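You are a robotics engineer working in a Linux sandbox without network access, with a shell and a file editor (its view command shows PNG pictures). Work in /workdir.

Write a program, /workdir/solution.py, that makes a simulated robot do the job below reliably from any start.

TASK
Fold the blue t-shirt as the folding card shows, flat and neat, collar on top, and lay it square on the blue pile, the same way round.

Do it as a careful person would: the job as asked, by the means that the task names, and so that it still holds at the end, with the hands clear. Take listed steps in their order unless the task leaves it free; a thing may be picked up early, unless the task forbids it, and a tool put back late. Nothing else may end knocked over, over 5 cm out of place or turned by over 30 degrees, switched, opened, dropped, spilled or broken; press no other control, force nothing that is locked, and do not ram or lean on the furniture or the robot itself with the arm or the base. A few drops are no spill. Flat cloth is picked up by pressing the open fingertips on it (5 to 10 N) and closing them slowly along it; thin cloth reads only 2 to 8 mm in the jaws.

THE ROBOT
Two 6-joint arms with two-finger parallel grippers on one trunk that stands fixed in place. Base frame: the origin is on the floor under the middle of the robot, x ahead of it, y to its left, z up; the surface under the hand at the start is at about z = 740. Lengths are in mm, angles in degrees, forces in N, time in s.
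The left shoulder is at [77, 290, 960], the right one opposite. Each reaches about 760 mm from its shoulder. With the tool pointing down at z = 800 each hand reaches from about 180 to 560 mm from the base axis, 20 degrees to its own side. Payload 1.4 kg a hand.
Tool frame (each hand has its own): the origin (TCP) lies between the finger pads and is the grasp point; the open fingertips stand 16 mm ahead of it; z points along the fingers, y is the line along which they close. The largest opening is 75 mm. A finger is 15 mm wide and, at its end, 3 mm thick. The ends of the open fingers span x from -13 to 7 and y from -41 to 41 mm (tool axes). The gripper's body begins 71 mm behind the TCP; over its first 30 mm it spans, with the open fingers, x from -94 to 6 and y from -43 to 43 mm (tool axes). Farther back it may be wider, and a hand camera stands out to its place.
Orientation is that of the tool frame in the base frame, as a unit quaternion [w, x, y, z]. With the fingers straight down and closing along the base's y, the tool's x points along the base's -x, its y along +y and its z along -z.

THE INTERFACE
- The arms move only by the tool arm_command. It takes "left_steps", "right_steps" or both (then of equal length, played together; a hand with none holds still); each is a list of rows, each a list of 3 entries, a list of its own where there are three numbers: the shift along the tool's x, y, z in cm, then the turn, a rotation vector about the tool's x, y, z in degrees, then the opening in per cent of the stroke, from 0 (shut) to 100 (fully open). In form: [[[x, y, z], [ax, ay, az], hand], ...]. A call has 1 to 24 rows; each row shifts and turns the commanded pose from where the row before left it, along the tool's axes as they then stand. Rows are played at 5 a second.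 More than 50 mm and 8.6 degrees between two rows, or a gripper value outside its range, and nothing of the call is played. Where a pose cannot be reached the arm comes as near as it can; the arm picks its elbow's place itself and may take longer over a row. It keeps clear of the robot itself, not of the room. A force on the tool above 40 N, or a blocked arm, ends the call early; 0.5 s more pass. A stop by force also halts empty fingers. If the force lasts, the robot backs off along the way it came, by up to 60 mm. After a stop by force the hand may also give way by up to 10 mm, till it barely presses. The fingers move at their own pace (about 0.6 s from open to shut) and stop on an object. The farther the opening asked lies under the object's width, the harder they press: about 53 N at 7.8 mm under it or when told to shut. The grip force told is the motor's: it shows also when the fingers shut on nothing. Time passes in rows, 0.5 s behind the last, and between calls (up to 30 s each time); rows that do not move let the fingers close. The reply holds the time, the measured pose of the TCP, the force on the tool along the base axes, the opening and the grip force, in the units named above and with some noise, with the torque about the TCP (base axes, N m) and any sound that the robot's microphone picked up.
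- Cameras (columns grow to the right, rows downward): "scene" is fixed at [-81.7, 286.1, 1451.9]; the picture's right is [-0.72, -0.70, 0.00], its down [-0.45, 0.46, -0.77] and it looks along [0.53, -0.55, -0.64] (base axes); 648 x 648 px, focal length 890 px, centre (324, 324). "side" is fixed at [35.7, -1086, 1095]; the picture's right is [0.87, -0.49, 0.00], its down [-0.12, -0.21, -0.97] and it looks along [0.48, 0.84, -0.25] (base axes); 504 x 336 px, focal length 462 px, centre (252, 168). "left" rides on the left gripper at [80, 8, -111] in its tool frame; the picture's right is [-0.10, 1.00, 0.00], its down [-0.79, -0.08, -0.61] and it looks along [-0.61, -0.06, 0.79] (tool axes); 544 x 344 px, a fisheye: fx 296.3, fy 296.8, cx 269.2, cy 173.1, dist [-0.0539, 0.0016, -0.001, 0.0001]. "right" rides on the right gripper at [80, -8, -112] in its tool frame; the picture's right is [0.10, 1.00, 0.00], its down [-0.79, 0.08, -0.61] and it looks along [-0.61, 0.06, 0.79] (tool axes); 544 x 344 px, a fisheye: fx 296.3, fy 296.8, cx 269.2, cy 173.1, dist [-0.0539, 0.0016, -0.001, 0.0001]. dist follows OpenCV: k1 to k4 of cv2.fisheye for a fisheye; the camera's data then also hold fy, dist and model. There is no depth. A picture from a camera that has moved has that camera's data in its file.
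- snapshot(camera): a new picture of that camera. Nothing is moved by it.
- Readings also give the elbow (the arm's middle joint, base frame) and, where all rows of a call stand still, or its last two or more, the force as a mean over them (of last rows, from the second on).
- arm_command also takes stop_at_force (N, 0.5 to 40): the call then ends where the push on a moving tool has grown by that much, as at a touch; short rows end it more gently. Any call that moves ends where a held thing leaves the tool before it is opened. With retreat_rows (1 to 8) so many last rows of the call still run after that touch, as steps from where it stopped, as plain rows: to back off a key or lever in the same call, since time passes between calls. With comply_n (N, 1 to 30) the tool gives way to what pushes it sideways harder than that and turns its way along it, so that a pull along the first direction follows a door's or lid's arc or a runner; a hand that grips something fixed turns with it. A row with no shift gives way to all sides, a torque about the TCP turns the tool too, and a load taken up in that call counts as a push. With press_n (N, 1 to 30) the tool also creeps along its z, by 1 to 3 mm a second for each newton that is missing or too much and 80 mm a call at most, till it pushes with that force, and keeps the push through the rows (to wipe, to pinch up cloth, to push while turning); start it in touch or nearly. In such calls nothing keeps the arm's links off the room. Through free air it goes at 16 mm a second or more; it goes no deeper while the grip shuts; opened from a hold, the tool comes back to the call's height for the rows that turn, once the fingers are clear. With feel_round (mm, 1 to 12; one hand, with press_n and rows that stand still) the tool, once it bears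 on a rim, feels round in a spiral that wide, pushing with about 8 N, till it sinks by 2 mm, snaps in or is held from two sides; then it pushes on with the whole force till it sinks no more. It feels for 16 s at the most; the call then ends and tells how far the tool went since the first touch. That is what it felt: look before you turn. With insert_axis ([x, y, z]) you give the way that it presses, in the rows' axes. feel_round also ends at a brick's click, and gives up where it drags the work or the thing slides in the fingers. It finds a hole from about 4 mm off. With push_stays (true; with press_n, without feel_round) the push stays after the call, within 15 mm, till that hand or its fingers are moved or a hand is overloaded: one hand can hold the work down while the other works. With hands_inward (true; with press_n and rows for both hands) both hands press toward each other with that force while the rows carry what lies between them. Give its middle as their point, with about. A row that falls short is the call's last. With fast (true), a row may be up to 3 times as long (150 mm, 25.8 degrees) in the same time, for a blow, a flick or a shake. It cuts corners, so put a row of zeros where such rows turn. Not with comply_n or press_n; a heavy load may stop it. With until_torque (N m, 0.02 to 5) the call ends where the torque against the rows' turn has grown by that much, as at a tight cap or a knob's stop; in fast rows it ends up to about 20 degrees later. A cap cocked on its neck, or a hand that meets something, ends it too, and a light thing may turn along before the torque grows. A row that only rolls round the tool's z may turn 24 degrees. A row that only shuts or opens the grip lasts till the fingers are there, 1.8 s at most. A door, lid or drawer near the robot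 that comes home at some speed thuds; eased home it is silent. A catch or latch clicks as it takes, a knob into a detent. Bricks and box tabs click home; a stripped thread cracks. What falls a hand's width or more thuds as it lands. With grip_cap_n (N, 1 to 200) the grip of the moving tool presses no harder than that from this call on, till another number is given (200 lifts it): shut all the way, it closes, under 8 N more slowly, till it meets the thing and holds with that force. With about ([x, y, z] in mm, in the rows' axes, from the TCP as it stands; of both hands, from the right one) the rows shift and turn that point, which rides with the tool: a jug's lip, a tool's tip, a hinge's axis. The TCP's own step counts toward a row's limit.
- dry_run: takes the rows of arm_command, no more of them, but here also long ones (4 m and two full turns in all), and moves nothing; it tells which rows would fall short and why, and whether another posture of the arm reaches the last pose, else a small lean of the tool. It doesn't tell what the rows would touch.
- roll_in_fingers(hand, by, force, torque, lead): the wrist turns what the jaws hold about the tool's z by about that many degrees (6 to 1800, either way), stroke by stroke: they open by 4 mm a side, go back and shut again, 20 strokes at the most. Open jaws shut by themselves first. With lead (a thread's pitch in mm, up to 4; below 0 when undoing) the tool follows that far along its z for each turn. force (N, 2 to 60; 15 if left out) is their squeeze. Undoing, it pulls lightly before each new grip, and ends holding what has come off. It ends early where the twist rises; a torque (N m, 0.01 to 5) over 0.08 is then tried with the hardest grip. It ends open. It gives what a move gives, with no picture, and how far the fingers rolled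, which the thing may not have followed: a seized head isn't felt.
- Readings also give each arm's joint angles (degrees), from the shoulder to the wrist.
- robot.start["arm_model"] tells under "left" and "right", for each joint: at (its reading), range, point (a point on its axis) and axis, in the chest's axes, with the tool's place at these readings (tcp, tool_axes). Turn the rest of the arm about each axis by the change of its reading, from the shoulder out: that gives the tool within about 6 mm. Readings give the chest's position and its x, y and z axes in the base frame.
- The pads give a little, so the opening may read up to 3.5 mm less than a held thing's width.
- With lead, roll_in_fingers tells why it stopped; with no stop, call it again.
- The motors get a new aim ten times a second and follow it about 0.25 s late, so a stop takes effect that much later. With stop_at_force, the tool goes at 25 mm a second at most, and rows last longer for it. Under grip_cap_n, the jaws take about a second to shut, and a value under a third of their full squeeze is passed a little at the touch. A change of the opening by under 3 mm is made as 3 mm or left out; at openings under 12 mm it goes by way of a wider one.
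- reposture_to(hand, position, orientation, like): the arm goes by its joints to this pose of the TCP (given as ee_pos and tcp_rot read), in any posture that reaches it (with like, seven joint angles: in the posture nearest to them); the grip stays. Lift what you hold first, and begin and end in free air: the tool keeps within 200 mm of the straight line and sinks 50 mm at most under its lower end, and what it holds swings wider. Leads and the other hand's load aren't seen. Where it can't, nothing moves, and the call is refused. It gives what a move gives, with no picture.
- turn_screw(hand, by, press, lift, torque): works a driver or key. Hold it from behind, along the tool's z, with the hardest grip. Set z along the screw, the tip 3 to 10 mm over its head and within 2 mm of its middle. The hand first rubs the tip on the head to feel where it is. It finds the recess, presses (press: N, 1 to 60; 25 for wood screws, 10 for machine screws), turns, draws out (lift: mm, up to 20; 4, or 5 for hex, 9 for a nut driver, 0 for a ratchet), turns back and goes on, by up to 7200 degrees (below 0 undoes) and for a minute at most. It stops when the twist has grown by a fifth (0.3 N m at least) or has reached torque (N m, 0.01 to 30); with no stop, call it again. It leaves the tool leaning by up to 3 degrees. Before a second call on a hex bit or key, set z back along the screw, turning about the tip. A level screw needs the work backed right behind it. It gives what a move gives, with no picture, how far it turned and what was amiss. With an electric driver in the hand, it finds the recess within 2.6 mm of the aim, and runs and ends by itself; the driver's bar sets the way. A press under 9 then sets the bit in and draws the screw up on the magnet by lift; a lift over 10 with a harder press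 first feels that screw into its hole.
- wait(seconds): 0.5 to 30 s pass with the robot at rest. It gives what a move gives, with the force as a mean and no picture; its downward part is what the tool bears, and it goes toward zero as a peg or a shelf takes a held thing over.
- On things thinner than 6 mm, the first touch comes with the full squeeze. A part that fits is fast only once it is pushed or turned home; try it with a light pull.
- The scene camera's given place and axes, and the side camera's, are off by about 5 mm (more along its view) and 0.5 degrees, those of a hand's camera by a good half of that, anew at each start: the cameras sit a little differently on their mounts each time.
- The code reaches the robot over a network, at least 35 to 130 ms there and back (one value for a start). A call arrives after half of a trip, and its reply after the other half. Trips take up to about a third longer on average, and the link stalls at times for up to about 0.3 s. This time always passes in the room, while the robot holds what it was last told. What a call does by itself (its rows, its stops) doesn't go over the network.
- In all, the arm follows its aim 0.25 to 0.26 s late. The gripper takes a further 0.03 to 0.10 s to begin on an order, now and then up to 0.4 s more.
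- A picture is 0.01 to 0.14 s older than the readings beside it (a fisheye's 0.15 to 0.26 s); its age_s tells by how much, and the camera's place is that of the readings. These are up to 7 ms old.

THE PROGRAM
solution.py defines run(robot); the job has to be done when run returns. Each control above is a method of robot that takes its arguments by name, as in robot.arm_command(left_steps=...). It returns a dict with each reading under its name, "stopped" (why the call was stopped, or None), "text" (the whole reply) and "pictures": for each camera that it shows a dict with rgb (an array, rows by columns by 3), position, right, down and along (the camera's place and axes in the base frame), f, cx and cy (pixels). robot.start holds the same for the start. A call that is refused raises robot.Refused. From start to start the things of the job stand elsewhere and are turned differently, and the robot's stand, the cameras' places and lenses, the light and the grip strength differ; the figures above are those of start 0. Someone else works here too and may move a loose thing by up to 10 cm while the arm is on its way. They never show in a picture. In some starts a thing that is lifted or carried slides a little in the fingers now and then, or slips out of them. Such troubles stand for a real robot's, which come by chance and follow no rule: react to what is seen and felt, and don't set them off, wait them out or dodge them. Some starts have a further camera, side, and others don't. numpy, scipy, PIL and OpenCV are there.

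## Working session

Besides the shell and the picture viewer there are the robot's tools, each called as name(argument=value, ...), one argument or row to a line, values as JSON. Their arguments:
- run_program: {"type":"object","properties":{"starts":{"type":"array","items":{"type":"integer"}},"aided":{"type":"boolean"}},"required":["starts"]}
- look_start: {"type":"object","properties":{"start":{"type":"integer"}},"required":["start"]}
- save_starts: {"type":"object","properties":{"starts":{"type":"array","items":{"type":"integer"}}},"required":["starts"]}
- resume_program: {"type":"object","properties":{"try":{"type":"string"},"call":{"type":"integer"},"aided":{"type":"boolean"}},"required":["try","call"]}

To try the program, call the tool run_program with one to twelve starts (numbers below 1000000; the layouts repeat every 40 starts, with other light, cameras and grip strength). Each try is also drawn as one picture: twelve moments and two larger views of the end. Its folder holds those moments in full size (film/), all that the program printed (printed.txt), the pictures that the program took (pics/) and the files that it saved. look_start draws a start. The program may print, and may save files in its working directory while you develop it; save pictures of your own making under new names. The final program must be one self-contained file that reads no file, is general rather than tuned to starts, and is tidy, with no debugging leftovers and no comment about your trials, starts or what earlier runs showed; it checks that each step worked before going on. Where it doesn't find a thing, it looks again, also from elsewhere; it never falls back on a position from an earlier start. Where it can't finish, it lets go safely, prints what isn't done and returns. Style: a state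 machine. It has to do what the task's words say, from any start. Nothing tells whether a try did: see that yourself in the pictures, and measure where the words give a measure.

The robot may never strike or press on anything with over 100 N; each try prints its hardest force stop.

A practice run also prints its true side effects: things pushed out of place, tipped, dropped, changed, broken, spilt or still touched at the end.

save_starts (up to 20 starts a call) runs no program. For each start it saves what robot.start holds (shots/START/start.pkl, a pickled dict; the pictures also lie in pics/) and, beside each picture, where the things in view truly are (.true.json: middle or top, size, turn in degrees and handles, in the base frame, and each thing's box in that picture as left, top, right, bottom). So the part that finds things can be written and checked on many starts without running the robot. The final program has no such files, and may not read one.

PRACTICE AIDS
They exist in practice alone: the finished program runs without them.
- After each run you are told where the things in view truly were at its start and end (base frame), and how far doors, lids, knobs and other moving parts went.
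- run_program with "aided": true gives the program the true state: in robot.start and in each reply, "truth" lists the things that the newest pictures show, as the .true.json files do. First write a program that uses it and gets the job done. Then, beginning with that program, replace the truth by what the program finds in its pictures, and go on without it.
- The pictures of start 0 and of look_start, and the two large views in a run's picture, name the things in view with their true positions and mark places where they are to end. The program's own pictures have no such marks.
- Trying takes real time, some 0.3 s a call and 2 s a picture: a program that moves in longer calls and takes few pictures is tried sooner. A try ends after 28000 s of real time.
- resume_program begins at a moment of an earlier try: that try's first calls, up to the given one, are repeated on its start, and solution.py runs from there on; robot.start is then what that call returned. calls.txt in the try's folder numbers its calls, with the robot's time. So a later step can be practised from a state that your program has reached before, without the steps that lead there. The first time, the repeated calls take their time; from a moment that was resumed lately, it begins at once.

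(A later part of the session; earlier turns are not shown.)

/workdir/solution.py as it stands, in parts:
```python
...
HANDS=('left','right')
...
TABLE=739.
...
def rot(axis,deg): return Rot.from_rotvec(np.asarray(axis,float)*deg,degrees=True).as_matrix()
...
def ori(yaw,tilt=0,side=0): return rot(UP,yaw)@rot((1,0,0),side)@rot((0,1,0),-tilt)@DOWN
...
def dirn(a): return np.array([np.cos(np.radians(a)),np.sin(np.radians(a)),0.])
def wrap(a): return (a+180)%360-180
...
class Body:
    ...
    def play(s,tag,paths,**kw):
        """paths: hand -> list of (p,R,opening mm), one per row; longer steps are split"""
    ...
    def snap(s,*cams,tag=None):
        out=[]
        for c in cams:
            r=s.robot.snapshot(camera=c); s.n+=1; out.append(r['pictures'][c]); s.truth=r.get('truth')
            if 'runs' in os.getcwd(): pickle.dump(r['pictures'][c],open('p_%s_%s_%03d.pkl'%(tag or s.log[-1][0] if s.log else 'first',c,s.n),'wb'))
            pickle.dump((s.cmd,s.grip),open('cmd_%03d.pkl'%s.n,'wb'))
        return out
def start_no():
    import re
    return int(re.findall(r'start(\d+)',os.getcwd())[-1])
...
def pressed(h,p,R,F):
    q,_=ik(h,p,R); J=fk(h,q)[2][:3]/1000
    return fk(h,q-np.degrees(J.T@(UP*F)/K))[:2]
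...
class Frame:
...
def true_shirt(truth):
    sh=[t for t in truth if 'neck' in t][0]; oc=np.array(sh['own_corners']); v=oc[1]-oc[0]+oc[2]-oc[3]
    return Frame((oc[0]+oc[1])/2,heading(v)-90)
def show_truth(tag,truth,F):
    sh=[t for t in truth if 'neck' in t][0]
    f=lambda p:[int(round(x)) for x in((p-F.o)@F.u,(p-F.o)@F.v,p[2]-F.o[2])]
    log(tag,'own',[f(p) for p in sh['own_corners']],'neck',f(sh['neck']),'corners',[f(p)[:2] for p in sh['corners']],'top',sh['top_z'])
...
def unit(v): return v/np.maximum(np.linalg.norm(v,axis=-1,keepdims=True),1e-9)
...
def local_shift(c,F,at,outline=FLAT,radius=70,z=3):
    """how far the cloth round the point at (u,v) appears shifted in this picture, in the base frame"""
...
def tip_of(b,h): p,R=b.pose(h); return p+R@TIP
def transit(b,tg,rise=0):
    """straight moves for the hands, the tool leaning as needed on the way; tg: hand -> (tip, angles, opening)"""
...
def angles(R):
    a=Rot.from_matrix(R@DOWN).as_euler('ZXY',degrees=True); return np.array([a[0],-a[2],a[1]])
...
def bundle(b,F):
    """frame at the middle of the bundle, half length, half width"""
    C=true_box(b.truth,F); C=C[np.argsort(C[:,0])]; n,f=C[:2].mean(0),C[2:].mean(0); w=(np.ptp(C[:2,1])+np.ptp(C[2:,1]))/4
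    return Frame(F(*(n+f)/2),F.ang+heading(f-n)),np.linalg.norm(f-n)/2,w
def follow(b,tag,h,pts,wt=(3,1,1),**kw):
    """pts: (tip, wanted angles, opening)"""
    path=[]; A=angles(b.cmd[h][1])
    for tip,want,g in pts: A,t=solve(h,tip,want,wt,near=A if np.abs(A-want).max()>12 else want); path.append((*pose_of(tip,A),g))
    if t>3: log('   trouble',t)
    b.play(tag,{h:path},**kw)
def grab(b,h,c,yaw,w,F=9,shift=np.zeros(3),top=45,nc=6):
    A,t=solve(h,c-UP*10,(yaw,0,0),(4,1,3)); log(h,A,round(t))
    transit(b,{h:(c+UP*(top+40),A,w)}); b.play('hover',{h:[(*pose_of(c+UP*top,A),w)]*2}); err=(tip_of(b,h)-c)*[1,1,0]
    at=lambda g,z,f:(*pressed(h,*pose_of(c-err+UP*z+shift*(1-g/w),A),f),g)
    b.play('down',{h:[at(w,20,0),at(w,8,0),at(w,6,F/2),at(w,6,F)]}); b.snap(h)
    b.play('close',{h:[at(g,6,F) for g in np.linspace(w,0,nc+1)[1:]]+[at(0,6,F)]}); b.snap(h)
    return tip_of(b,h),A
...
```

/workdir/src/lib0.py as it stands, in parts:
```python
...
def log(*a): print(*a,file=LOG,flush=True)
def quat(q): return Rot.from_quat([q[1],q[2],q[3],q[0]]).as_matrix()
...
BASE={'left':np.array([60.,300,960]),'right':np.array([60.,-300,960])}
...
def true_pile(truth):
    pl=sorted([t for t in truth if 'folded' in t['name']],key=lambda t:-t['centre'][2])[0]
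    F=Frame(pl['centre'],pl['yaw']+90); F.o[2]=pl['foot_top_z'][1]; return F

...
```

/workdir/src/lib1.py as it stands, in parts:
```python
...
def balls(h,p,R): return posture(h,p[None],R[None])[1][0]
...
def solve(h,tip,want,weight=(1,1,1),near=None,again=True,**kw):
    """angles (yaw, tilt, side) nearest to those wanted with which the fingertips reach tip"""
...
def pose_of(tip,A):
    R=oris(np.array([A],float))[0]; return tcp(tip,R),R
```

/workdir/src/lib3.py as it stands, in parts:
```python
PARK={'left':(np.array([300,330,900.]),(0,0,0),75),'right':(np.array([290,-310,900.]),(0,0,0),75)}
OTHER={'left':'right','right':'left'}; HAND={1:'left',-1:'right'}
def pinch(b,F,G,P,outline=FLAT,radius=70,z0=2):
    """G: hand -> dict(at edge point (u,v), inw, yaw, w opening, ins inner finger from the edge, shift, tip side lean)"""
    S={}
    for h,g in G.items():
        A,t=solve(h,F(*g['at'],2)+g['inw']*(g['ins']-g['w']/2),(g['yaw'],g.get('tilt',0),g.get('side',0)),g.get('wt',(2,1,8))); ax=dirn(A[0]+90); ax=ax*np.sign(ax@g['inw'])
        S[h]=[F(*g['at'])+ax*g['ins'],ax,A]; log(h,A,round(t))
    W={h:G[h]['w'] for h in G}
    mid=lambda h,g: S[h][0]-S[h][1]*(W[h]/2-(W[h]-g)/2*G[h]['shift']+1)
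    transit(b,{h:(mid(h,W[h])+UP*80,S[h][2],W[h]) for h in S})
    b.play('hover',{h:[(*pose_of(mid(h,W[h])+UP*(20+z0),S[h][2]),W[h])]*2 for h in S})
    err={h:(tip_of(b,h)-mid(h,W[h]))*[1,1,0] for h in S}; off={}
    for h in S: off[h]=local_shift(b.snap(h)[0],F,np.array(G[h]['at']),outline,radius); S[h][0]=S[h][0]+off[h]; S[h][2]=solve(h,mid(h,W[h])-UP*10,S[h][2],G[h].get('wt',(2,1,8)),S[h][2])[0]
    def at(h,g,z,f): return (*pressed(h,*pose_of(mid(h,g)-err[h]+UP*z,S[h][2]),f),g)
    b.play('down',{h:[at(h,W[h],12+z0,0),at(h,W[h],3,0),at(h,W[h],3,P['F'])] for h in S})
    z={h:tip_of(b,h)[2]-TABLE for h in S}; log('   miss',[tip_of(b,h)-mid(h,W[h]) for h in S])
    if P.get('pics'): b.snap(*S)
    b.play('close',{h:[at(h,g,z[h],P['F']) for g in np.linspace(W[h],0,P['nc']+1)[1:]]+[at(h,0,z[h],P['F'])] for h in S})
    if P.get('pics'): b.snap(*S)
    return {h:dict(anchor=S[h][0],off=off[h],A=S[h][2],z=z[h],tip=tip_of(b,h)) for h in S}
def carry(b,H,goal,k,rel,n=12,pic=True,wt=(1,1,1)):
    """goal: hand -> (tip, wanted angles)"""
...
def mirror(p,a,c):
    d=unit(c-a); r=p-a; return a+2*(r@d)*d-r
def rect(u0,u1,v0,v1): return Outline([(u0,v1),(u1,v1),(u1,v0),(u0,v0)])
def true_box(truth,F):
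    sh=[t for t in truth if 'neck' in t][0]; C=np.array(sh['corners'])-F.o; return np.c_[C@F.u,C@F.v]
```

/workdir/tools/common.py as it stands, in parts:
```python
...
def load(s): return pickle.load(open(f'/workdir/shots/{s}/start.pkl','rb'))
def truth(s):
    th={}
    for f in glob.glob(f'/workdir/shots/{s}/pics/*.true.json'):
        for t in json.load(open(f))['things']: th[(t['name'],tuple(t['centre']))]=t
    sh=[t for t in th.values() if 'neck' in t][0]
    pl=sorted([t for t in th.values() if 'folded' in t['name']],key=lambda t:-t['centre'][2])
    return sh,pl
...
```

```bash
cd /workdir; RAD=210 DZ=130 python tools/pv.py v/a.png 260 014 "28 20 34 11 3 17/25 24 7 23 29 38" hang_scene; python - <<'E'
import sys; sys.path.insert(0,'/workdir/tools'); from common import *
exec(open('/workdir/src/lib0.py').read()); exec(open('/workdir/src/lib1.py').read()); exec(open('/workdir/src/lib2.py').read())
for s in (28,20,34,11,3,17,25,24,7,23,29,38):
    L=pickle.load(open(f'/workdir/runs/014_start{s}/log.pkl','rb')); P=true_pile(truth(s)[1])
    sw=[l for l in L if l[0]=='swing'][-1]; R=quat(sw[2]['right_tcp_rot']); z=R[:,2]
    cl=[l for l in L if l[0]=='lift'][-1]
    print(s,'lean %.0f sideways %.0f'%(np.degrees(np.arcsin(z@P.u)),np.degrees(np.arcsin(z@P.v))),'gap',cl[2]['right_finger_gap'],[l[:130] for l in open(f'/workdir/runs/014_start{s}/log.txt') if l.startswith('pile')][0].split('neck')[1].strip())
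E
```

```text
28 lean 7 sideways -1 gap 4.1 [68, 12, 2] corners [[56, -110], [66, 95], [-99, 88],
20 lean 17 sideways -9 gap 3.5 [82, -13, 2] corners [[75, -116], [94, 70], [-81, 70], [
34 lean 7 sideways -4 gap 4.2 [100, 17, 43] corners [[90, -56], [93, 75], [-87, 92], [-69,
11 lean 7 sideways -2 gap 5.4 [93, 10, 9] corners [[-77, -96], [122, -59], [82, 82], [-8
3 lean 11 sideways -1 gap 3.1 [97, 34, 5] corners [[114, -30], [112, 74], [-74, 87], [-66
17 lean 15 sideways -6 gap 4.6 [151, 53, -60] corners [[-79, -56], [161, -61], [126, 11
25 lean 7 sideways -2 gap 3.1 [113, -13, 7] corners [[-51, -95], [131, -65], [84, 10
24 lean 16 sideways -7 gap 7.9 [133, 20, -60] corners [[-109, -61], [154, -102], [144
7 lean 8 sideways -2 gap 4.5 [87, 7, 2] corners [[-36, -105], [105, -40], [99, 78], [-8
23 lean 7 sideways -3 gap 3.2 [116, -42, 23] corners [[-80, -95], [122, -75], [120, 58],
29 lean 8 sideways -5 gap 3.3 [90, 11, 21] corners [[-80, -78], [99, -63], [115, 28], [-
38 lean 21 sideways -8 gap 4.8 [179, -42, -56] corners [[-77, -56], [186, -96], [140, 1
```

View /workdir/v/a.png

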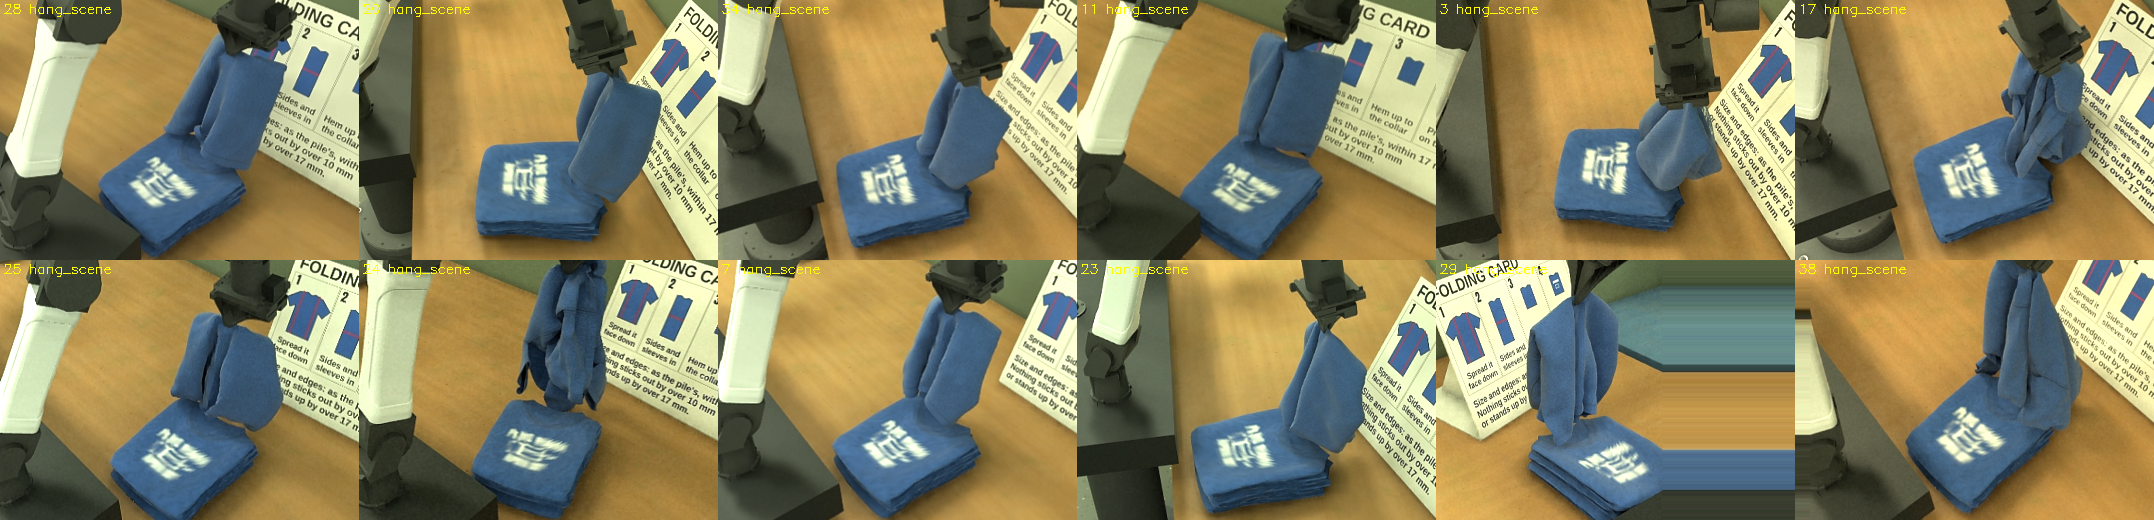

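```bash
cd /workdir; cat > tools/t8.py <<'E'
import sys; sys.path.insert(0,'/workdir/tools'); from common import *
for k in range(3): exec(open(f'/workdir/src/lib{k}.py').read())
out=[]
for s in range(40):
    sh,pl=truth(s); P=true_pile(pl); row=[]; d=np.linalg.norm(P(112,75,225)-BASE['left'])
    for u,z in((105,225),(20,140),(-70,60),(-95,22)):
        tr=P(u,-75,z); Ar,t1=solve('right',tr,(P.ang+90,15,0),(2,1,1)); Br=balls('right',*pose_of(tr,Ar))
        tl=P(u,78,z); Al,t2=solve('left',tl,(P.ang-80,50,0),(1,1,1),other=Br)
        row.append('%4d%4d%4d t%3d (r%3d)'%(*(Al-[P.ang,0,0]),max(t2,0),max(t1,0)))
    out.append((d,'%2d %3d x%3d '%(s,d,P.o[0])+' |'.join(row)))
for d,o in sorted(out): print(o)
E
python tools/t8.py
```

```text
26 637 x314  -77  54   2 t  0 (r  0) | -80  50   0 t  0 (r  0) | -80  50   0 t  0 (r  0) | -87  43 -10 t  0 (r  0)
33 649 x310  -80  57   0 t  0 (r  0) | -80  50   0 t  0 (r  0) | -83  50   0 t  0 (r  0) | -92  44 -12 t  0 (r  0)
31 661 x438  -80  59   0 t  0 (r  0) | -80  50   0 t  0 (r  0) | -80  50   0 t  0 (r  0) | -80  50   0 t  0 (r  0)
24 665 x335  -80  59   0 t  0 (r  0) | -80  50   0 t  0 (r  0) | -91  46  -4 t  0 (r  0) | -99  46 -10 t  0 (r  0)
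35 666 x390  -75  62   4 t  0 (r  0) | -80  50   0 t  0 (r  0) | -80  50   0 t  0 (r  0) | -80  50   0 t  0 (r  0)
 8 669 x360  -78  61   1 t  0 (r  0) | -80  50   0 t  0 (r  0) | -80  50   0 t  0 (r  0) | -81  50   0 t  0 (r  0)
38 675 x302  -75  61   5 t  0 (r  0) | -80  50   0 t  0 (r  0) | -87  48  -3 t  0 (r  0) | -93  41 -16 t  0 (r  0)
 4 677 x352  -80  62   3 t  0 (r  0) | -80  50   0 t  0 (r  0) | -80  50   0 t  0 (r  0) | -83  48  -1 t  0 (r  0)
 7 700 x323  -75  67   3 t  0 (r  0) | -80  51   1 t  0 (r  0) | -80  50   0 t  0 (r  0) | -85  47  -6 t  0 (r  0)
29 711 x315  -75  71   4 t  0 (r  0) | -80  53   0 t  0 (r  0) | -80  50   0 t  0 (r  0) | -84  50  -4 t  0 (r  0)
12 711 x364  -75  69   4 t  0 (r  0) | -80  56   0 t  0 (r  0) | -80  50   0 t  0 (r  0) | -82  50   0 t  0 (r  0)
25 719 x330  -79  72   7 t  0 (r  0) | -77  55   2 t  0 (r  0) | -80  50   0 t  0 (r  0) | -82  47  -5 t  0 (r  0)
14 722 x347  -71  73   3 t  0 (r  0) | -78  54   3 t  0 (r  0) | -80  50   0 t  0 (r  0) | -80  50   0 t  0 (r  0)
23 723 x300  -78  73   1 t  0 (r  0) | -80  58   0 t  0 (r  0) | -87  49  -2 t  0 (r  0) | -97  51 -19 t  0 (r  0)
 2 724 x461  -71  75   8 t  0 (r  0) | -78  54   3 t  0 (r  0) | -80  50   0 t  0 (r  0) | -80  50   0 t  0 (r  0)
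15 724 x327  -63  77  13 t  0 (r  0) | -77  57   3 t  0 (r  0) | -80  50   0 t  0 (r  0) | -80  50   0 t  0 (r  0)
28 726 x316  -68  75   8 t  0 (r  0) | -77  54   3 t  0 (r  0) | -80  50   0 t  0 (r  0) | -80  50   0 t  0 (r  0)
27 729 x350  -70  76   7 t  0 (r  0) | -77  56   1 t  0 (r  0) | -80  50   0 t  0 (r  0) | -80  50   0 t  0 (r  0)
 5 730 x390  -70  76  11 t  0 (r  0) | -77  56   3 t  0 (r  0) | -80  50   0 t  0 (r  0) | -80  50   0 t  0 (r  0)
19 730 x371  -80  75   0 t  0 (r  0) | -80  62   0 t  0 (r  0) | -82  55  -2 t  0 (r  0) | -85  55  -6 t  0 (r  0)
18 735 x362  -76  77   4 t  0 (r  0) | -77  58   3 t  0 (r  0) | -80  50   0 t  0 (r  0) | -80  50   0 t  0 (r  0)
37 737 x379  -75  77  11 t  0 (r  0) | -77  58   3 t  0 (r  0) | -80  50   0 t  0 (r  0) | -80  50   0 t  0 (r  0)
 0 745 x312  -77  80   1 t  0 (r  0) | -80  63   0 t  0 (r  0) | -83  53   0 t  0 (r  0) | -93  54 -14 t  0 (r  0)
32 745 x420  -55  84   8 t  0 (r  0) | -74  60   7 t  0 (r  0) | -80  50   0 t  0 (r  0) | -80  50   0 t  0 (r  0)
36 748 x333  -64  83   8 t  0 (r  0) | -75  60   3 t  0 (r  0) | -80  50   0 t  0 (r  0) | -80  50   0 t  0 (r  0)
11 751 x308  -75  82   5 t  0 (r  0) | -80  63   0 t  0 (r  0) | -80  50   0 t  0 (r  0) | -89  49  -8 t  0 (r  0)
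17 753 x318  -69  82   5 t  0 (r  0) | -78  63   1 t  0 (r  0) | -80  50   0 t  0 (r  0) | -84  48  -5 t  0 (r  0)
 1 755 x428  -64  85   9 t  0 (r  0) | -77  62   3 t  0 (r  0) | -80  50   0 t  0 (r  0) | -80  50   0 t  0 (r  0)
30 755 x387  -70  84   2 t  0 (r  0) | -78  63   1 t  0 (r  0) | -80  50   0 t  0 (r  0) | -80  50   0 t  0 (r  0)
10 755 x341  -78  84   0 t  0 (r  0) | -80  65   8 t  0 (r  0) | -80  55   0 t  0 (r  0) | -83  53  -3 t  0 (r  0)
34 761 x301  -70  86   5 t  0 (r  0) | -77  65   3 t  0 (r  0) | -80  51   1 t  0 (r  0) | -88  52  -9 t  0 (r  0)
 3 774 x378  -49  94   8 t  0 (r  0) | -70  66   6 t  0 (r  0) | -80  50   0 t  0 (r  0) | -80  50   0 t  0 (r  0)
 6 779 x351  -66  96   3 t  0 (r  0) | -75  69   5 t  0 (r  0) | -77  55   2 t  0 (r  0) | -79  52   0 t  0 (r  0)
21 781 x440  -71  97   2 t  0 (r  0) | -80  75   0 t  0 (r  0) | -80  63   0 t  0 (r  0) | -80  61   0 t  0 (r  0)
 9 796 x341  -65 104   0 t 11 (r  0) | -75  78   3 t  0 (r  0) | -80  65   0 t  0 (r  0) | -81  62   0 t  0 (r  0)
39 797 x367  -57 104   0 t 11 (r  0) | -74  75   5 t  0 (r  0) | -78  58   3 t  0 (r  0) | -80  55   0 t  0 (r  0)
16 801 x401  -52 104  -1 t 14 (r  0) | -71  75   2 t  0 (r  0) | -77  56   1 t  0 (r  0) | -80  52   0 t  0 (r  0)
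13 801 x400  -38 104   0 t 14 (r  0) | -67  72   8 t  0 (r  0) | -78  52   1 t  0 (r  0) | -80  50   0 t  0 (r  0)
22 844 x364  -41 104  -1 t 57 (r  0) | -53  88   6 t  0 (r  0) | -75  62   6 t  0 (r  0) | -77  57   3 t  0 (r  0)
20 863 x379  -49 102   0 t 77 (r  0) | -53  97   5 t 19 (r  0) | -71  72   6 t  0 (r  0) | -74  66   5 t  0 (r  0)
```

```bash
cd /workdir; cut -c1-150 runs/014_start28/log.txt | sed -n '1,200p' | grep -v transit | tail -52
```

```text
right [-7.2  2.   0. ] -2
#3 hover t5.4 real5 | r [ 532 -224 780] e[-5 3 3] r[-0 1 -0] F[-7 -1 0] g33.8 
   local [-1.8 -1.9 -4.9] 283
#5 down t6.8 real10 | r [ 539 -225 758] e[ 8 8 27] r[ 1 -2 -0] F[-5 -0 6] g33.8 
   miss [array([3.4, 3.4, 2.6])]
#6 close t8.5 real32 | r [ 539 -218 757] e[ 6 -2 27] r[ 1 -1 0] F[-8 -2 6] g2.8 
#7 fold t12.0 real92 | r [519 43 773] e[-4 -3 6] r[ 0 2 -1] F[-5 -3 1] g2.8 
   end [11.2 22.9  7. ] [-4.4 -3.1  5.8]
#9 release t13.9 real156 | r [521 76 825] e[ 0 0 -11] r[0 1 1] F[ 0 1 -1] g32.4 
left [12.8  0.   0. ] -22
#12 hover t20.1 real179 | l [514 271 785] e[1 5 8] r[ 1 -0 0] F[1 1 0] g33.8 
   local [  0.7 -13.3   2.6] 290
#14 down t21.5 real188 | l [513 249 757] e[ 6 -1 24] r[-0 -1 -1] F[-2 2 7] g33.8 
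   miss [array([-1.9, -3.5,  2.3])]
#15 close t23.3 real228 | l [514 241 757] e[ 4 8 24] r[ 0 -1 -0] F[-7 3 8] g1.8 
#16 fold t26.5 real276 | l [516 -2 765] e[-11 5 -2] r[ 1 3 -0] F[-4 4 -0] g1.8 
   end [-4.5 17.5 -7.5] [-11.5   5.1  -2.5]
#18 release t28.4 real301 | l [530 -31 819] e[ 2 5 -18] r[ 1 1 -0] F[-0 0 -1] g31.7 
sides own [[8, -86, 8], [11, 71, 8], [344, -42, 28], [331, 39, 20]] neck [437, -4, 3] corners [[7, -105], [434, -84], [430, 88], [7, 92]] top 771.0
left [-84.2 -11.   -1.5] 0
#26 hover t36.9 real318 | l [218 -6 789] e[-0 -3 6] r[-1 0 0] F[-0 -1 1] g35.9 
   local [-4.8 -0.   0.2] 103
#28 down t38.4 real326 | l [213 -6 759] e[-3 6 24] r[ 1 1 -1] F[-2 2 9] g35.9 
   miss [array([-0.6, -1.3,  4.9])]
#29 close t40.3 real358 | l [216 -6 759] e[-9 5 22] r[ 2 1 -0] F[-5 4 8] g3.0 
#30 fold t44.4 real415 | l [575 31 779] e[-6 6 0] r[1 1 1] F[-8 5 1] g3.0 
   end [-89.7   0.9  26.8] [-6.7  6.3  0.3]
#32 release t46.5 real460 | l [585 26 836] e[ 4 1 -12] r[ 1 1 -0] F[ 5 -2 -1] g27.6 
up own [[354, -14, 27], [359, 11, 24], [334, -48, 21], [321, 40, 15]] neck [425, -4, 3] corners [[231, -95], [422, -84], [419, 87], [224, 89]] top 787
right [64.1 19.  -2. ] -1
#37 down t57.0 real505 | r [514 9 769] e[ 9 3 22] r[ 1 -2 -1] F[-2 -1 4] g75.0 
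#39 slide t61.6 real654 | r [436 -42 767] e[20 9 11] r[ 2 -4 1] F[6 4 5] g75.0 
#41 up t62.7 real676 | r [423 -53 822] e[ 3 -3 -13] r[-0 -0 0] F[ 0 1 -0] g75.0 
staged own [[54, 3, 24], [55, 26, 24], [30, -34, 17], [16, 55, 15]] neck [121, 13, 3] corners [[-70, -84], [120, -66], [112, 104], [-83, 101]] top 787
right [93.1  0.   0. ] -39
#49 hover t72.0 real695 | r [354 -38 808] e[0 3 8] r[ 1 -0 -1] F[0 0 1] g43.9 
#50 down t73.4 real705 | r [351 -43 762] e[ 8 5 21] r[ 1 -2 -1] F[-2 -0 6] g43.9 
#52 close t75.8 real745 | r [356 -42 762] e[13 6 21] r[ 1 -3 -0] F[-1 -0 7] g4.1 
#54 lift t78.5 real790 | r [ 432 -37 1043] e[ 0 4 -8] r[-1 1 -1] F[ 1 -0 -2] g4.1 
#55 swing t82.9 real850 | r [ 435 -242 1029] e[ 1 -2 -10] r[-2 1 2] F[5 1 3] g3.9 
#56 swing t87.1 real920 | r [ 437 -391 1024] e[-0 0 -7] r[-1 1 2] F[ 6 -2 2] g3.7 
#59 lay t90.9 real982 | r [ 220 -346 834] e[-4 6 0] r[ 2 -0 1] F[-2 -1 1] g3.7 
#62 release t93.3 real1013 | r [ 219 -358 904] e[ 1 -5 2] r[-2 -0 -1] F[3 0 0] g34.3 
pile own [[54, 102, 2], [53, -98, -31], [-16, 38, 25], [-26, -52, 10]] neck [68, 12, 2] corners [[56, -110], [66, 95], [-99, 88], [-117, -92]] top 848
```

```bash
cd /workdir; python - <<'E'
s=open('src/lib3.py').read()
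s=s.replace("for h in S: off[h]=local_shift(b.snap(h)[0],F,np.array(G[h]['at']),outline,radius);","for h in S: off[h]=local_shift(b.snap(h)[0],F,np.array(G[h]['at']),outline,radius) if outline else np.zeros(3);")
open('src/lib3.py','w').write(s)
E
cat > src/lib5.py <<'E'
REL=((4,0,10),(10,0,22),(16,0,32),(24,6,32),(30,25,32),(30,70,32))
def ease(a): return (1-np.cos(np.pi*a))/2
def follow2(b,tag,pts,wt=(2,1,1),**kw):
    """pts: hand -> list of (tip, wanted angles, opening)"""
    A={h:angles(b.cmd[h][1]) for h in pts}; paths={h:[] for h in pts}; worst=0
    for k in range(len(next(iter(pts.values())))):
        other=None
        for h in sorted(pts,reverse=True):
            tip,want,g=pts[h][k]; A[h],t=solve(h,tip,want,wt,near=A[h],other=other); paths[h].append((*pose_of(tip,A[h]),g)); worst=max(worst,t)
            other=balls(h,*paths[h][-1][:2])
    log('   ',tag,'trouble %.0f'%worst,A)
    b.play(tag,paths,**kw)
def between(G0,G1,s):
    G=Frame(G0.o+s*(G1.o-G0.o),G0.ang+s*(G1.ang-G0.ang)); G.o[2]=G0.o[2]; return G
def shove(b,G0,G1,spots,F,n,w=75,z=12,top=45):
    """spots: hand -> (u,v,yaw)"""
    A={h:solve(h,G0(u,v),(G0.ang+y,0,0),(2,2,4))[0] for h,(u,v,y) in spots.items()}; log('shove',A)
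    transit(b,{h:(G0(u,v,top+45),A[h],w) for h,(u,v,y) in spots.items()}); P=lambda h,c,f:(*pressed(h,*pose_of(c,A[h]),f),w)
    b.play('down',{h:[P(h,G0(u,v,zz),f) for zz,f in((top,0),((top+z)/2,0),(z+2,0),(z,F))] for h,(u,v,y) in spots.items()}); path={h:[] for h in spots}; dy={h:A[h][0]-G0.ang for h in A}
    for a in np.linspace(0,1,n+1)[1:]:
        G=between(G0,G1,.5*a+.5*ease(a))
        for h,(u,v,y) in spots.items(): A[h]=solve(h,G(u,v),(G.ang+dy[h],0,0),(4,2,4),near=A[h])[0]; path[h].append(P(h,G(u,v,z),F))
    b.play('slide',path); b.play('up',{h:[P(h,G1(u,v,zz),0) for zz in(z+25,z+70)] for h,(u,v,y) in spots.items()})
def look(b,h,G,tag,z=190,u=-30):
    A=solve(h,G(u,0,z),(0,-15,0))[0]; transit(b,{OTHER[h]:PARK[OTHER[h]],h:(G(u,0,z),A,75)}); b.snap(h,tag=tag); pickle.dump((G.o,G.ang),open('f_%s.pkl'%tag,'wb')); show_truth(tag,b.truth,G)
def arc(b,h,p0,A0,T,A1,k,skew,n,rel,wt=(1,1,1)):
    d=np.linalg.norm((T-p0)[:2])/2; pts=[]; A0=np.array(A0,float); A1=np.array(A1,float)
    for a in np.linspace(0,1,n+1)[1:]:
        s=ease(a); pts.append((p0+(T-p0)*s+UP*k*d*np.sin(np.pi*a)*(1-skew*max(0,2*s-1)**.7),A0+a*(A1-A0),0))
    follow(b,'fold',h,pts,wt); go=unit((T-p0)*[1,1,0]); A=angles(b.cmd[h][1]); log('   end',A,tip_of(b,h)-T)
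    follow(b,'release',h,[(T+go*a+UP*z,A,g) for a,z,g in rel],wt)
def sleeve(b,F,sg,P):
    far=lambda h:max(np.linalg.norm((F(335,sg*240)-BASE[h])[:2])+40,np.linalg.norm((F(335,-sg*60)-BASE[h])[:2]))
    h=HAND[sg]; h=h if far(h)<690 or far(h)<far(OTHER[h]) else OTHER[h]; log('sleeve',sg,h,far(h)); transit(b,{OTHER[h]:PARK[OTHER[h]]})
    g=dict(at=(P['su'],sg*(209+(P['su']-251)*.52)),inw=-sg*F.v,yaw=F.ang+sg*P['syaw'],w=P['sw'],ins=P['sins'],shift=1)
    H=pinch(b,F,{h:g},dict(P,pics=0))[h]
    T=mirror(H['anchor']-H['off'],F(0,sg*P['v0']),F(400,sg*P['v1']))
    arc(b,h,H['tip'],H['A'],T+UP*P['hend'],(F.ang-sg*P['syaw'],0,sg*P['lean']),P['sk'],P['skew'],P['sn'],P['rel'])
def repair(b,F,sg,P):
    sh=[t for t in b.truth if 'neck' in t][0]; c=np.array(sh['own_corners'][(sg+1)//2],float); c[2]=TABLE
    if sg*(c-F.o)@F.v<105: return
    h=HAND[sg]; transit(b,{OTHER[h]:PARK[OTHER[h]]}); log('REPAIR',sg)
    tip,A=grab(b,h,c-sg*F.v*20,F.ang,36,8,top=25)
    arc(b,h,tip,A,F(15,sg*45,12),(F.ang,0,0),.8,0,8,REL); return True
def hem_up(b,F,P):
    C=true_box(b.truth,F); C=C[np.argsort(C[:,0])]; v0=C[:2,1].mean(); v1=C[2:,1].mean(); half=np.ptp(C[:2,1])/2; uv=np.clip(half-P['uin'],60,80)
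    G={HAND[sg]:dict(at=(0,v0+sg*uv),inw=F.u,yaw=F.ang-sg*90,tilt=24,w=P['uw'],ins=P['uins'],shift=.5,wt=(4,3,8)) for sg in(1,-1)}
    H=pinch(b,F,G,dict(P,pics=0),rect(0,400,v0-half,v0+half),70,8)
    carry(b,H,{HAND[sg]:(F(P['uend']-P['uins'],v1+sg*uv,25),(F.ang-sg*90,26,sg*15)) for sg in(1,-1)},P['uk'],((3,0,10),(9,2,20),(16,5,28),(24,12,28),(22,35,28),(0,70,28)),16,False,wt=(2,3,1))
E
cat > src/e10.py <<'E'
def two(b,T,Pl,P):
    B,L,W=bundle(b,T); s=W-P['tin']; log('bundle',B.ang,L,W); ang=B.ang+180
    G={HAND[sg]:dict(at=(-L,-sg*s),inw=B.u,yaw=wrap(ang)-sg*90,tilt=P['ttilt'],w=P['fw'],ins=P['fins'],shift=.5,wt=(4,3,8)) for sg in(1,-1)}
    H=pinch(b,B,G,dict(P,pics=1,F=9,nc=6),None,0,25); len_=2*L-P['fcut']
    c0=(H['left']['tip']+H['right']['tip'])/2; s=np.linalg.norm(H['left']['tip']-H['right']['tip'])/2+P['taut']; ang=wrap(ang)
    def both(c,a,lt,g=0,out=0): return {HAND[sg]:(c+sg*(s+out)*dirn(a+90),(a-sg*90+(10 if sg>0 else 0),lt if sg>0 else P['ttilt'],0),g) for sg in(1,-1)}
    def go(tag,L): follow2(b,tag,{h:[x[h] for x in L] for h in HANDS},(1.5,1,1))
    go('lift',[both(c0+B.u*90*(1-np.cos(a*np.pi/2))+UP*290*a,ang,P['ttilt']+10*a) for a in np.linspace(0,1,10)[1:]]); t0=c0+B.u*90+UP*290
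    top=Pl(P['far'],0,len_+25)
    go('swing',[both(t0+(top-t0)*ease(a),ang+(Pl.ang-ang)*ease(a),40+20*a) for a in np.linspace(0,1,17)[1:]]); b.snap('scene',tag='hang'); pts=[]; m=P['arc']
    for a in np.linspace(0,1,P['ln']+1):
        si,co=np.sin(a*np.pi/2),np.cos(a*np.pi/2); pts.append(both(Pl(P['far']+(P['near']-P['far'])*(m*si+(1-m)*a),0,P['zend']+(len_-P['dip']-P['zend'])*(m*co+(1-m)*(1-a))),Pl.ang,60-20*a))
    go('lay',[both(Pl(P['far'],0,len_+5),Pl.ang,60)]+pts); b.snap('scene',tag='lay'); log('   miss',[tip_of(b,h)-pts[-1][h][0] for h in HANDS])
    go('release',[both(Pl(P['near']-a,0,P['zend']+z),Pl.ang,40,g,o) for a,z,g,o in((0,0,12,0),(0,0,24,0),(2,3,36,6),(4,20,36,24),(4,70,36,40))])
def one(b,T,Pl,P):
    B,L,W=bundle(b,T); h='right'; transit(b,{'left':PARK['left']}); w=P['fw']
    tip0,A=grab(b,h,B(-L+P['fins']-w/2,0),B.ang+90,w); H=2*L-P['fcut']
    follow(b,'lift',h,[(tip0+B.u*120*(1-np.cos(a*np.pi/2))+UP*290*a,A,0) for a in np.linspace(0,1,10)[1:]]); t0=tip0+B.u*120+UP*290
    far=P['far']; top=Pl(far,0,H+25); R=lambda y,t:angles(rot(Pl.v,-t)@ori(y)); arc=P['arc']
    follow(b,'swing',h,[(t0+(top-t0)*ease(a),R(A[0]+(Pl.ang-90-A[0])*a,0),0) for a in np.linspace(0,1,24)[1:]]); b.snap('scene',tag='hang'); pts=[]
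    for a in np.linspace(0,1,P['ln']+1):
        s,c=np.sin(a*np.pi/2),np.cos(a*np.pi/2); pts.append((Pl(far+(P['near']-far)*(arc*s+(1-arc)*a),0,16+(H-P['dip']-16)*(arc*c+(1-arc)*(1-a))),R(Pl.ang-90,a*20),0))
    follow(b,'lay',h,pts[:1]+pts); b.snap('scene',tag='lay'); tip,A=pts[-1][:2]
    follow(b,'release',h,[(tip-Pl.u*a+UP*z,A,g) for a,z,g in((0,0,12),(2,0,24),(8,3,34),(12,20,34),(0,70,34))]); look(b,h,Pl,'laid',170)
    for u in(60,0):
        c=Pl(u,0); A=solve(h,c,(Pl.ang,0,0),(4,1,4))[0]; Pz=lambda zz,f,g:(*pressed(h,*pose_of(c+UP*zz,A),f),g)
        transit(b,{h:(c+UP*75,A,28)}); b.play('spread',{h:[Pz(45,0,28),Pz(25,0,28),Pz(15,3,28)]+[Pz(15,3,g) for g in(37,46,55,65,75,75)]+[Pz(35,0,75),Pz(75,0,75)]})
def push(b,Pl,d):
    h='right'; P=Frame(Pl.o,Pl.ang); A=solve(h,P(0,-115,6),(Pl.ang+90,10,0),(4,2,4))[0]; log('push',A)
    transit(b,{'left':PARK['left'],h:(P(0,-125,170),A,75)})
    follow(b,'push',h,[(P(0,-125,z),A,75) for z in(120,70,30,10)]+[(P(0,v,10),A,75) for v in np.linspace(-125,-102+d,14)[1:]]+[(P(0,-120+d,z),A,75) for z in(10,50,100,150)])
    look(b,h,Pl,'pushed0',170) if 0 else b.snap('scene',tag='pushed')
    log('pile',[(t['centre'],t['yaw']) for t in b.truth if 'folded' in t['name']])
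def run(robot):
    b=Body(robot); st=start_no(); F=true_shirt(robot.start['truth']); Pl=true_pile(robot.start['truth'])
    P=dict(F=8,nc=5,su=335,syaw=15,sw=34,sins=22,v0=85,v1=98,sk=.75,skew=.4,sn=12,hend=10,lean=0,rel=REL,uw=36,uins=41,uend=428,uk=.75,uin=24,
           fw=44,fins=32,fcut=8,far=112,near=-95,arc=.5,dip=10,zend=20,ln=12,two=1,tin=20,ttilt=28,taut=2,pull=None,push=0,rF=4)
    P.update({24:{},38:dict(rF=2),7:dict(rF=7,tin=28),29:dict(dip=25,far=125,arc=.8),25:dict(fw=56,fins=42,taut=6),23:dict(arc=0,ln=20),
              31:dict(pull=(-70,-50)),33:dict(pull=(0,-60)),35:dict(pull=(-80,0)),20:dict(push=90),28:dict(two=0),17:dict(two=0,far=150,dip=45,arc=.8)}[st])
    if P['pull']:
        G=Frame(F.o+np.r_[P['pull'],0],F.ang); shove(b,F,G,{HAND[sg]:(30,sg*130,-sg*60) for sg in(1,-1)},4,10,60,3,20)
        look(b,'left',Frame(G(200,0),G.ang),'pulled',230); F=true_shirt(b.truth); log('pulled to',F.o-G.o,F.ang-G.ang)
    for sg in (-1,1): sleeve(b,F,sg,P)
    S=Frame(F(220,0),F.ang); look(b,'left',S,'sides',230,-90)
    if any([repair(b,F,sg,P) for sg in(-1,1)]): look(b,'left',S,'repaired',230,-90)
    hem_up(b,F,P); look(b,'left',Frame(F(335,0),F.ang),'up',190,-80)
    if P['push']: push(b,Pl,P['push']); Pl=true_pile(b.truth); look(b,'left',Frame(F(335,0),F.ang),'up',190,-80)
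    B,L,W=bundle(b,F); T=Frame((400,-40),0); transit(b,{'left':PARK['left']}); shove(b,B,T,{'right':(0,0,60)},4,10)
    if P['two']:
        b.snap('right'); B,L,W=bundle(b,T); T=Frame((400,-40),-180); shove(b,B,T,{'right':(0,0,132)},P['rF'],30)
    look(b,'right',T,'staged',190,30 if P['two'] else -30)
    (two if P['two'] else one)(b,T,Pl,P)
    look(b,'right',Pl,'pile',170); b.snap('scene',tag='pile'); log('pile',[(t['centre'],t['yaw']) for t in b.truth if 'folded' in t['name']])
E
cat src/lib[012345].py src/e10.py > solution.py
cat > tools/fake.py <<'E'
# runs solution.py against a robot that only follows its commands (kinematic check)
import sys,os; sys.path.insert(0,'/workdir/tools'); sys.path.insert(0,'/workdir'); from common import *
from scipy.spatial.transform import Rotation as Rot
os.makedirs('/tmp/fake_start%s'%sys.argv[1],exist_ok=True); os.chdir('/tmp/fake_start%s'%sys.argv[1])
import solution as S
class R:
    def __init__(s,n):
        s.start=load(n); sh,pl=truth(n); s.start['truth']=[sh]+pl; s.r=dict(s.start); s.r['text']=''; s.r['stopped']=None
    def arm_command(s,**k):
        s.r=dict(s.r)
        for h in S.HANDS:
            p=np.array(s.r[h+'_ee_pos'],float); Rm=S.quat(s.r[h+'_tcp_rot'])
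            for d,a,g in k.get(h+'_steps',[]): p=p+Rm@np.array(d)*10; Rm=Rm@S.rot(a,1)
            q=Rot.from_matrix(Rm).as_quat(); s.r[h+'_ee_pos']=p; s.r[h+'_tcp_rot']=np.r_[q[3],q[:3]]
        s.r['time_s']+=.5+.2*max(len(k.get(h+'_steps',[])) for h in S.HANDS); return s.r
    def snapshot(s,camera): return s.r
S.local_shift=lambda *a,**k:np.zeros(3); S.repair=lambda *a:None; S.show_truth=lambda *a:None
S.true_box=lambda t,F:np.array([[222,90],[222,-90],[440,90],[440,-90.]])-(0 if abs(F.o[0]-400)>1 else np.array([331,0]))
S.run(R(int(sys.argv[1])))
E
for s in 24 20; do python tools/fake.py $s | grep -v '^#.*transit' | cut -c1-130 | grep -v '^#\|miss' | awk '/!reach/{n++; if(n>3) next} {print}'; done
```

```text
sleeve -1 right 609.3111389229496
    ['']
right [-10.6   7.    0. ] -5
    ['']
    ['']
    ['']
    ['']
    ['']
   end [17.9 27.  13.5] [0. 0. 0.]
    ['']
sleeve 1 left 585.8201725725771
    ['']
left [19.4  0.   0. ] -19
    ['']
    ['']
    ['']
    ['']
    ['']
   end [-6.6 22.5 -7.5] [ 0. -0.  0.]
    ['']
    ['']
left [-88.6  22.5  -2.5] 0
right [94.4 24.   0. ] -4
    ['']
    ['']
    ['']
    ['']
   end left [-85.6  25.5  15. ] -45
   end right [ 94.4  25.5 -15. ] -9
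    ['']
    ['']
    ['']
    ['']
shove {'right': array([62.9, 22. , -3. ])}
    ['']
    ['']
    ['']
    ['']
shove {'right': array([132.,   0.,   0.])}
    ['']
    ['']
    ['']
    ['']
    ['']
    ['']
bundle -180.0 109.0 90.0
left [-90.  28.   0.] -44
right [90. 28.  0.] -47
    ['']
    ['']
    ['']
    ['']
    lift trouble 0 {'left': array([-80. ,  37.9,   0.5]), 'right': array([89.6, 28.4,  0.7])}
    ['']
    swing trouble 0 {'left': array([-61. ,  59.4,   0.5]), 'right': array([ 96.6,   5.4, -15.8])}
    ['']
    lay trouble 0 {'left': array([-80.5,  39.4,  -9.5]), 'right': array([85.6,  0.9, 22.2])}
    ['']
    release trouble 0 {'left': array([-65. ,  40.4,  -9. ]), 'right': array([81.6, -4.1, 21.2])}
    ['']
    ['']
pile [([335.0, -365.0, 792.0], -71.0), ([346.0, -364.0, 771.0], -70.0), ([338.0, -359.0, 750.0], -72.0)]
sleeve -1 right 598.8172622170252
    ['']
right [-9.  5.  0.] -1
    ['']
    ['']
    ['']
    ['']
    ['']
   end [17.  25.5 10. ] [-0.  0.  0.]
    ['']
sleeve 1 left 577.3490639515907
    ['']
left [21.  0.  0.] -39
    ['']
    ['']
    ['']
    ['']
    ['']
   end [-9.5 20.  -9. ] [0. 0. 0.]
    ['']
    ['']
left [-92.5  23.5  -8.5] 0
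right [96.  25.5  2.5] 0
    ['']
    ['']
    ['']
    ['']
   end left [-83.5  26.5  15.5] -64
   end right [ 96.   25.5 -15. ] -17
    ['']
    ['']
    ['']
push [70.5  1.5  1.5]
    ['']
    ['']
    ['']
pile [([379.0, -488.0, 792.0], -102.0), ([388.0, -499.0, 771.0], -101.0), ([383.0, -491.0, 750.0], -104.0)]
    ['']
    ['']
shove {'right': array([63.5, 19.5, -3. ])}
    ['']
    ['']
    ['']
    ['']
shove {'right': array([132.,   0.,   0.])}
    ['']
    ['']
    ['']
    ['']
    ['']
    ['']
bundle -180.0 109.0 90.0
left [-90.  28.   0.] -44
right [90. 28.  0.] -47
    ['']
    ['']
    ['']
    ['']
    lift trouble 0 {'left': array([-80. ,  37.9,   0.5]), 'right': array([89.6, 28.4,  0.7])}
    ['']
    swing trouble 74 {'left': array([-61.5, 104.4,  -2.5]), 'right': array([ 71.1,  14.9, -26.3])}
   !reach left [ 483.6 -349.2 1024.7] [-55.6  79.5  23.5 -26.4  -8.6  10.5] 514.4320895046859
   !reach left [ 485.8 -359.5 1025.9] [-56.2  84.5  13.8 -22.3  -5.6   3.6] 524.0264846496158
   !reach left [ 488.  -369.7 1027.1] [-56.7  84.6  13.8 -22.8  -2.5  -3.3] 533.675828500816
    ['']
    lay trouble 73 {'left': array([-88.5,  62.9,   6.5]), 'right': array([65.1,  8.4, 10.7])}
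    ['']
    release trouble 0 {'left': array([-92. ,  55.9,   6. ]), 'right': array([59.6,  8.9, 12.2])}
    ['']
    ['']
pile [([379.0, -488.0, 792.0], -102.0), ([388.0, -499.0, 771.0], -101.0), ([383.0, -491.0, 750.0], -104.0)]
```

```bash
cd /workdir; sed -i "s/extra=\[l for l in r\['text'\].split('\\\\n') if not/extra=[l for l in r['text'].split('\\\\n') if l and not/" src/lib0.py; grep -c "if l and not" src/lib0.py; cat src/lib[012345].py src/e10.py > solution.py; for s in 31 33 17; do python tools/fake.py $s | grep -v '^#\|miss' | cut -c1-130 | awk '/!reach/{n++; if(n>3) next} {print}' | grep 'sleeve\|shove\|reach\|Error\|end'; done
```

```text
1
shove {'left': array([-58.8,   0. ,   0. ]), 'right': array([61.2,  0. ,  0. ])}
sleeve -1 right 754.8711316312271
   end [-20.3  41.   63. ] [0. 0. 0.]
   !reach right [641.2 181.4 759.1] [ 39.4 102.2  18.1 -14.9 -13.6  79.5] 515.9242967416716
   !reach right [642.2 187.2 777.8] [ 39.7  99.8  20.  -15.4 -13.7  80.4] 515.5405913112593
sleeve 1 left 626.2850651085782
   end [-12.3  34.8  -7. ] [ 0. -0.  0.]
   end left [-88.8  25.5  26. ] -2
   end right [ 92.2  28.5 -52. ] -1
shove {'right': array([ 78.2,  42.5, -40. ])}
shove {'right': array([132.,   0.,   0.])}
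shove {'left': array([-56.4, -17.5,  -6. ]), 'right': array([71.6,  0. ,  0. ])}
sleeve -1 left 669.4210564009629
   end [26.6  1.5 -1. ] [-0.  0.  0.]
sleeve 1 left 516.502431801215
   end [-3.9  9.5 -3.5] [-0. -0.  0.]
   end left [-78.9  26.5  14.5] -70
   end right [101.6  27.5 -36.5] 0
shove {'right': array([68.1, 45.5, -9. ])}
shove {'right': array([132.,   0.,   0.])}
sleeve -1 right 624.6808671303329
   end [12.  28.2 16.5] [-0.  0.  0.]
sleeve 1 left 579.1446465141714
   end [-13.   21.8  -7.5] [ 0. -0.  0.]
   end left [-90.5  25.5  15. ] -33
   end right [ 89.5  25.5 -15. ] -11
shove {'right': array([56., 25., -1.])}
```

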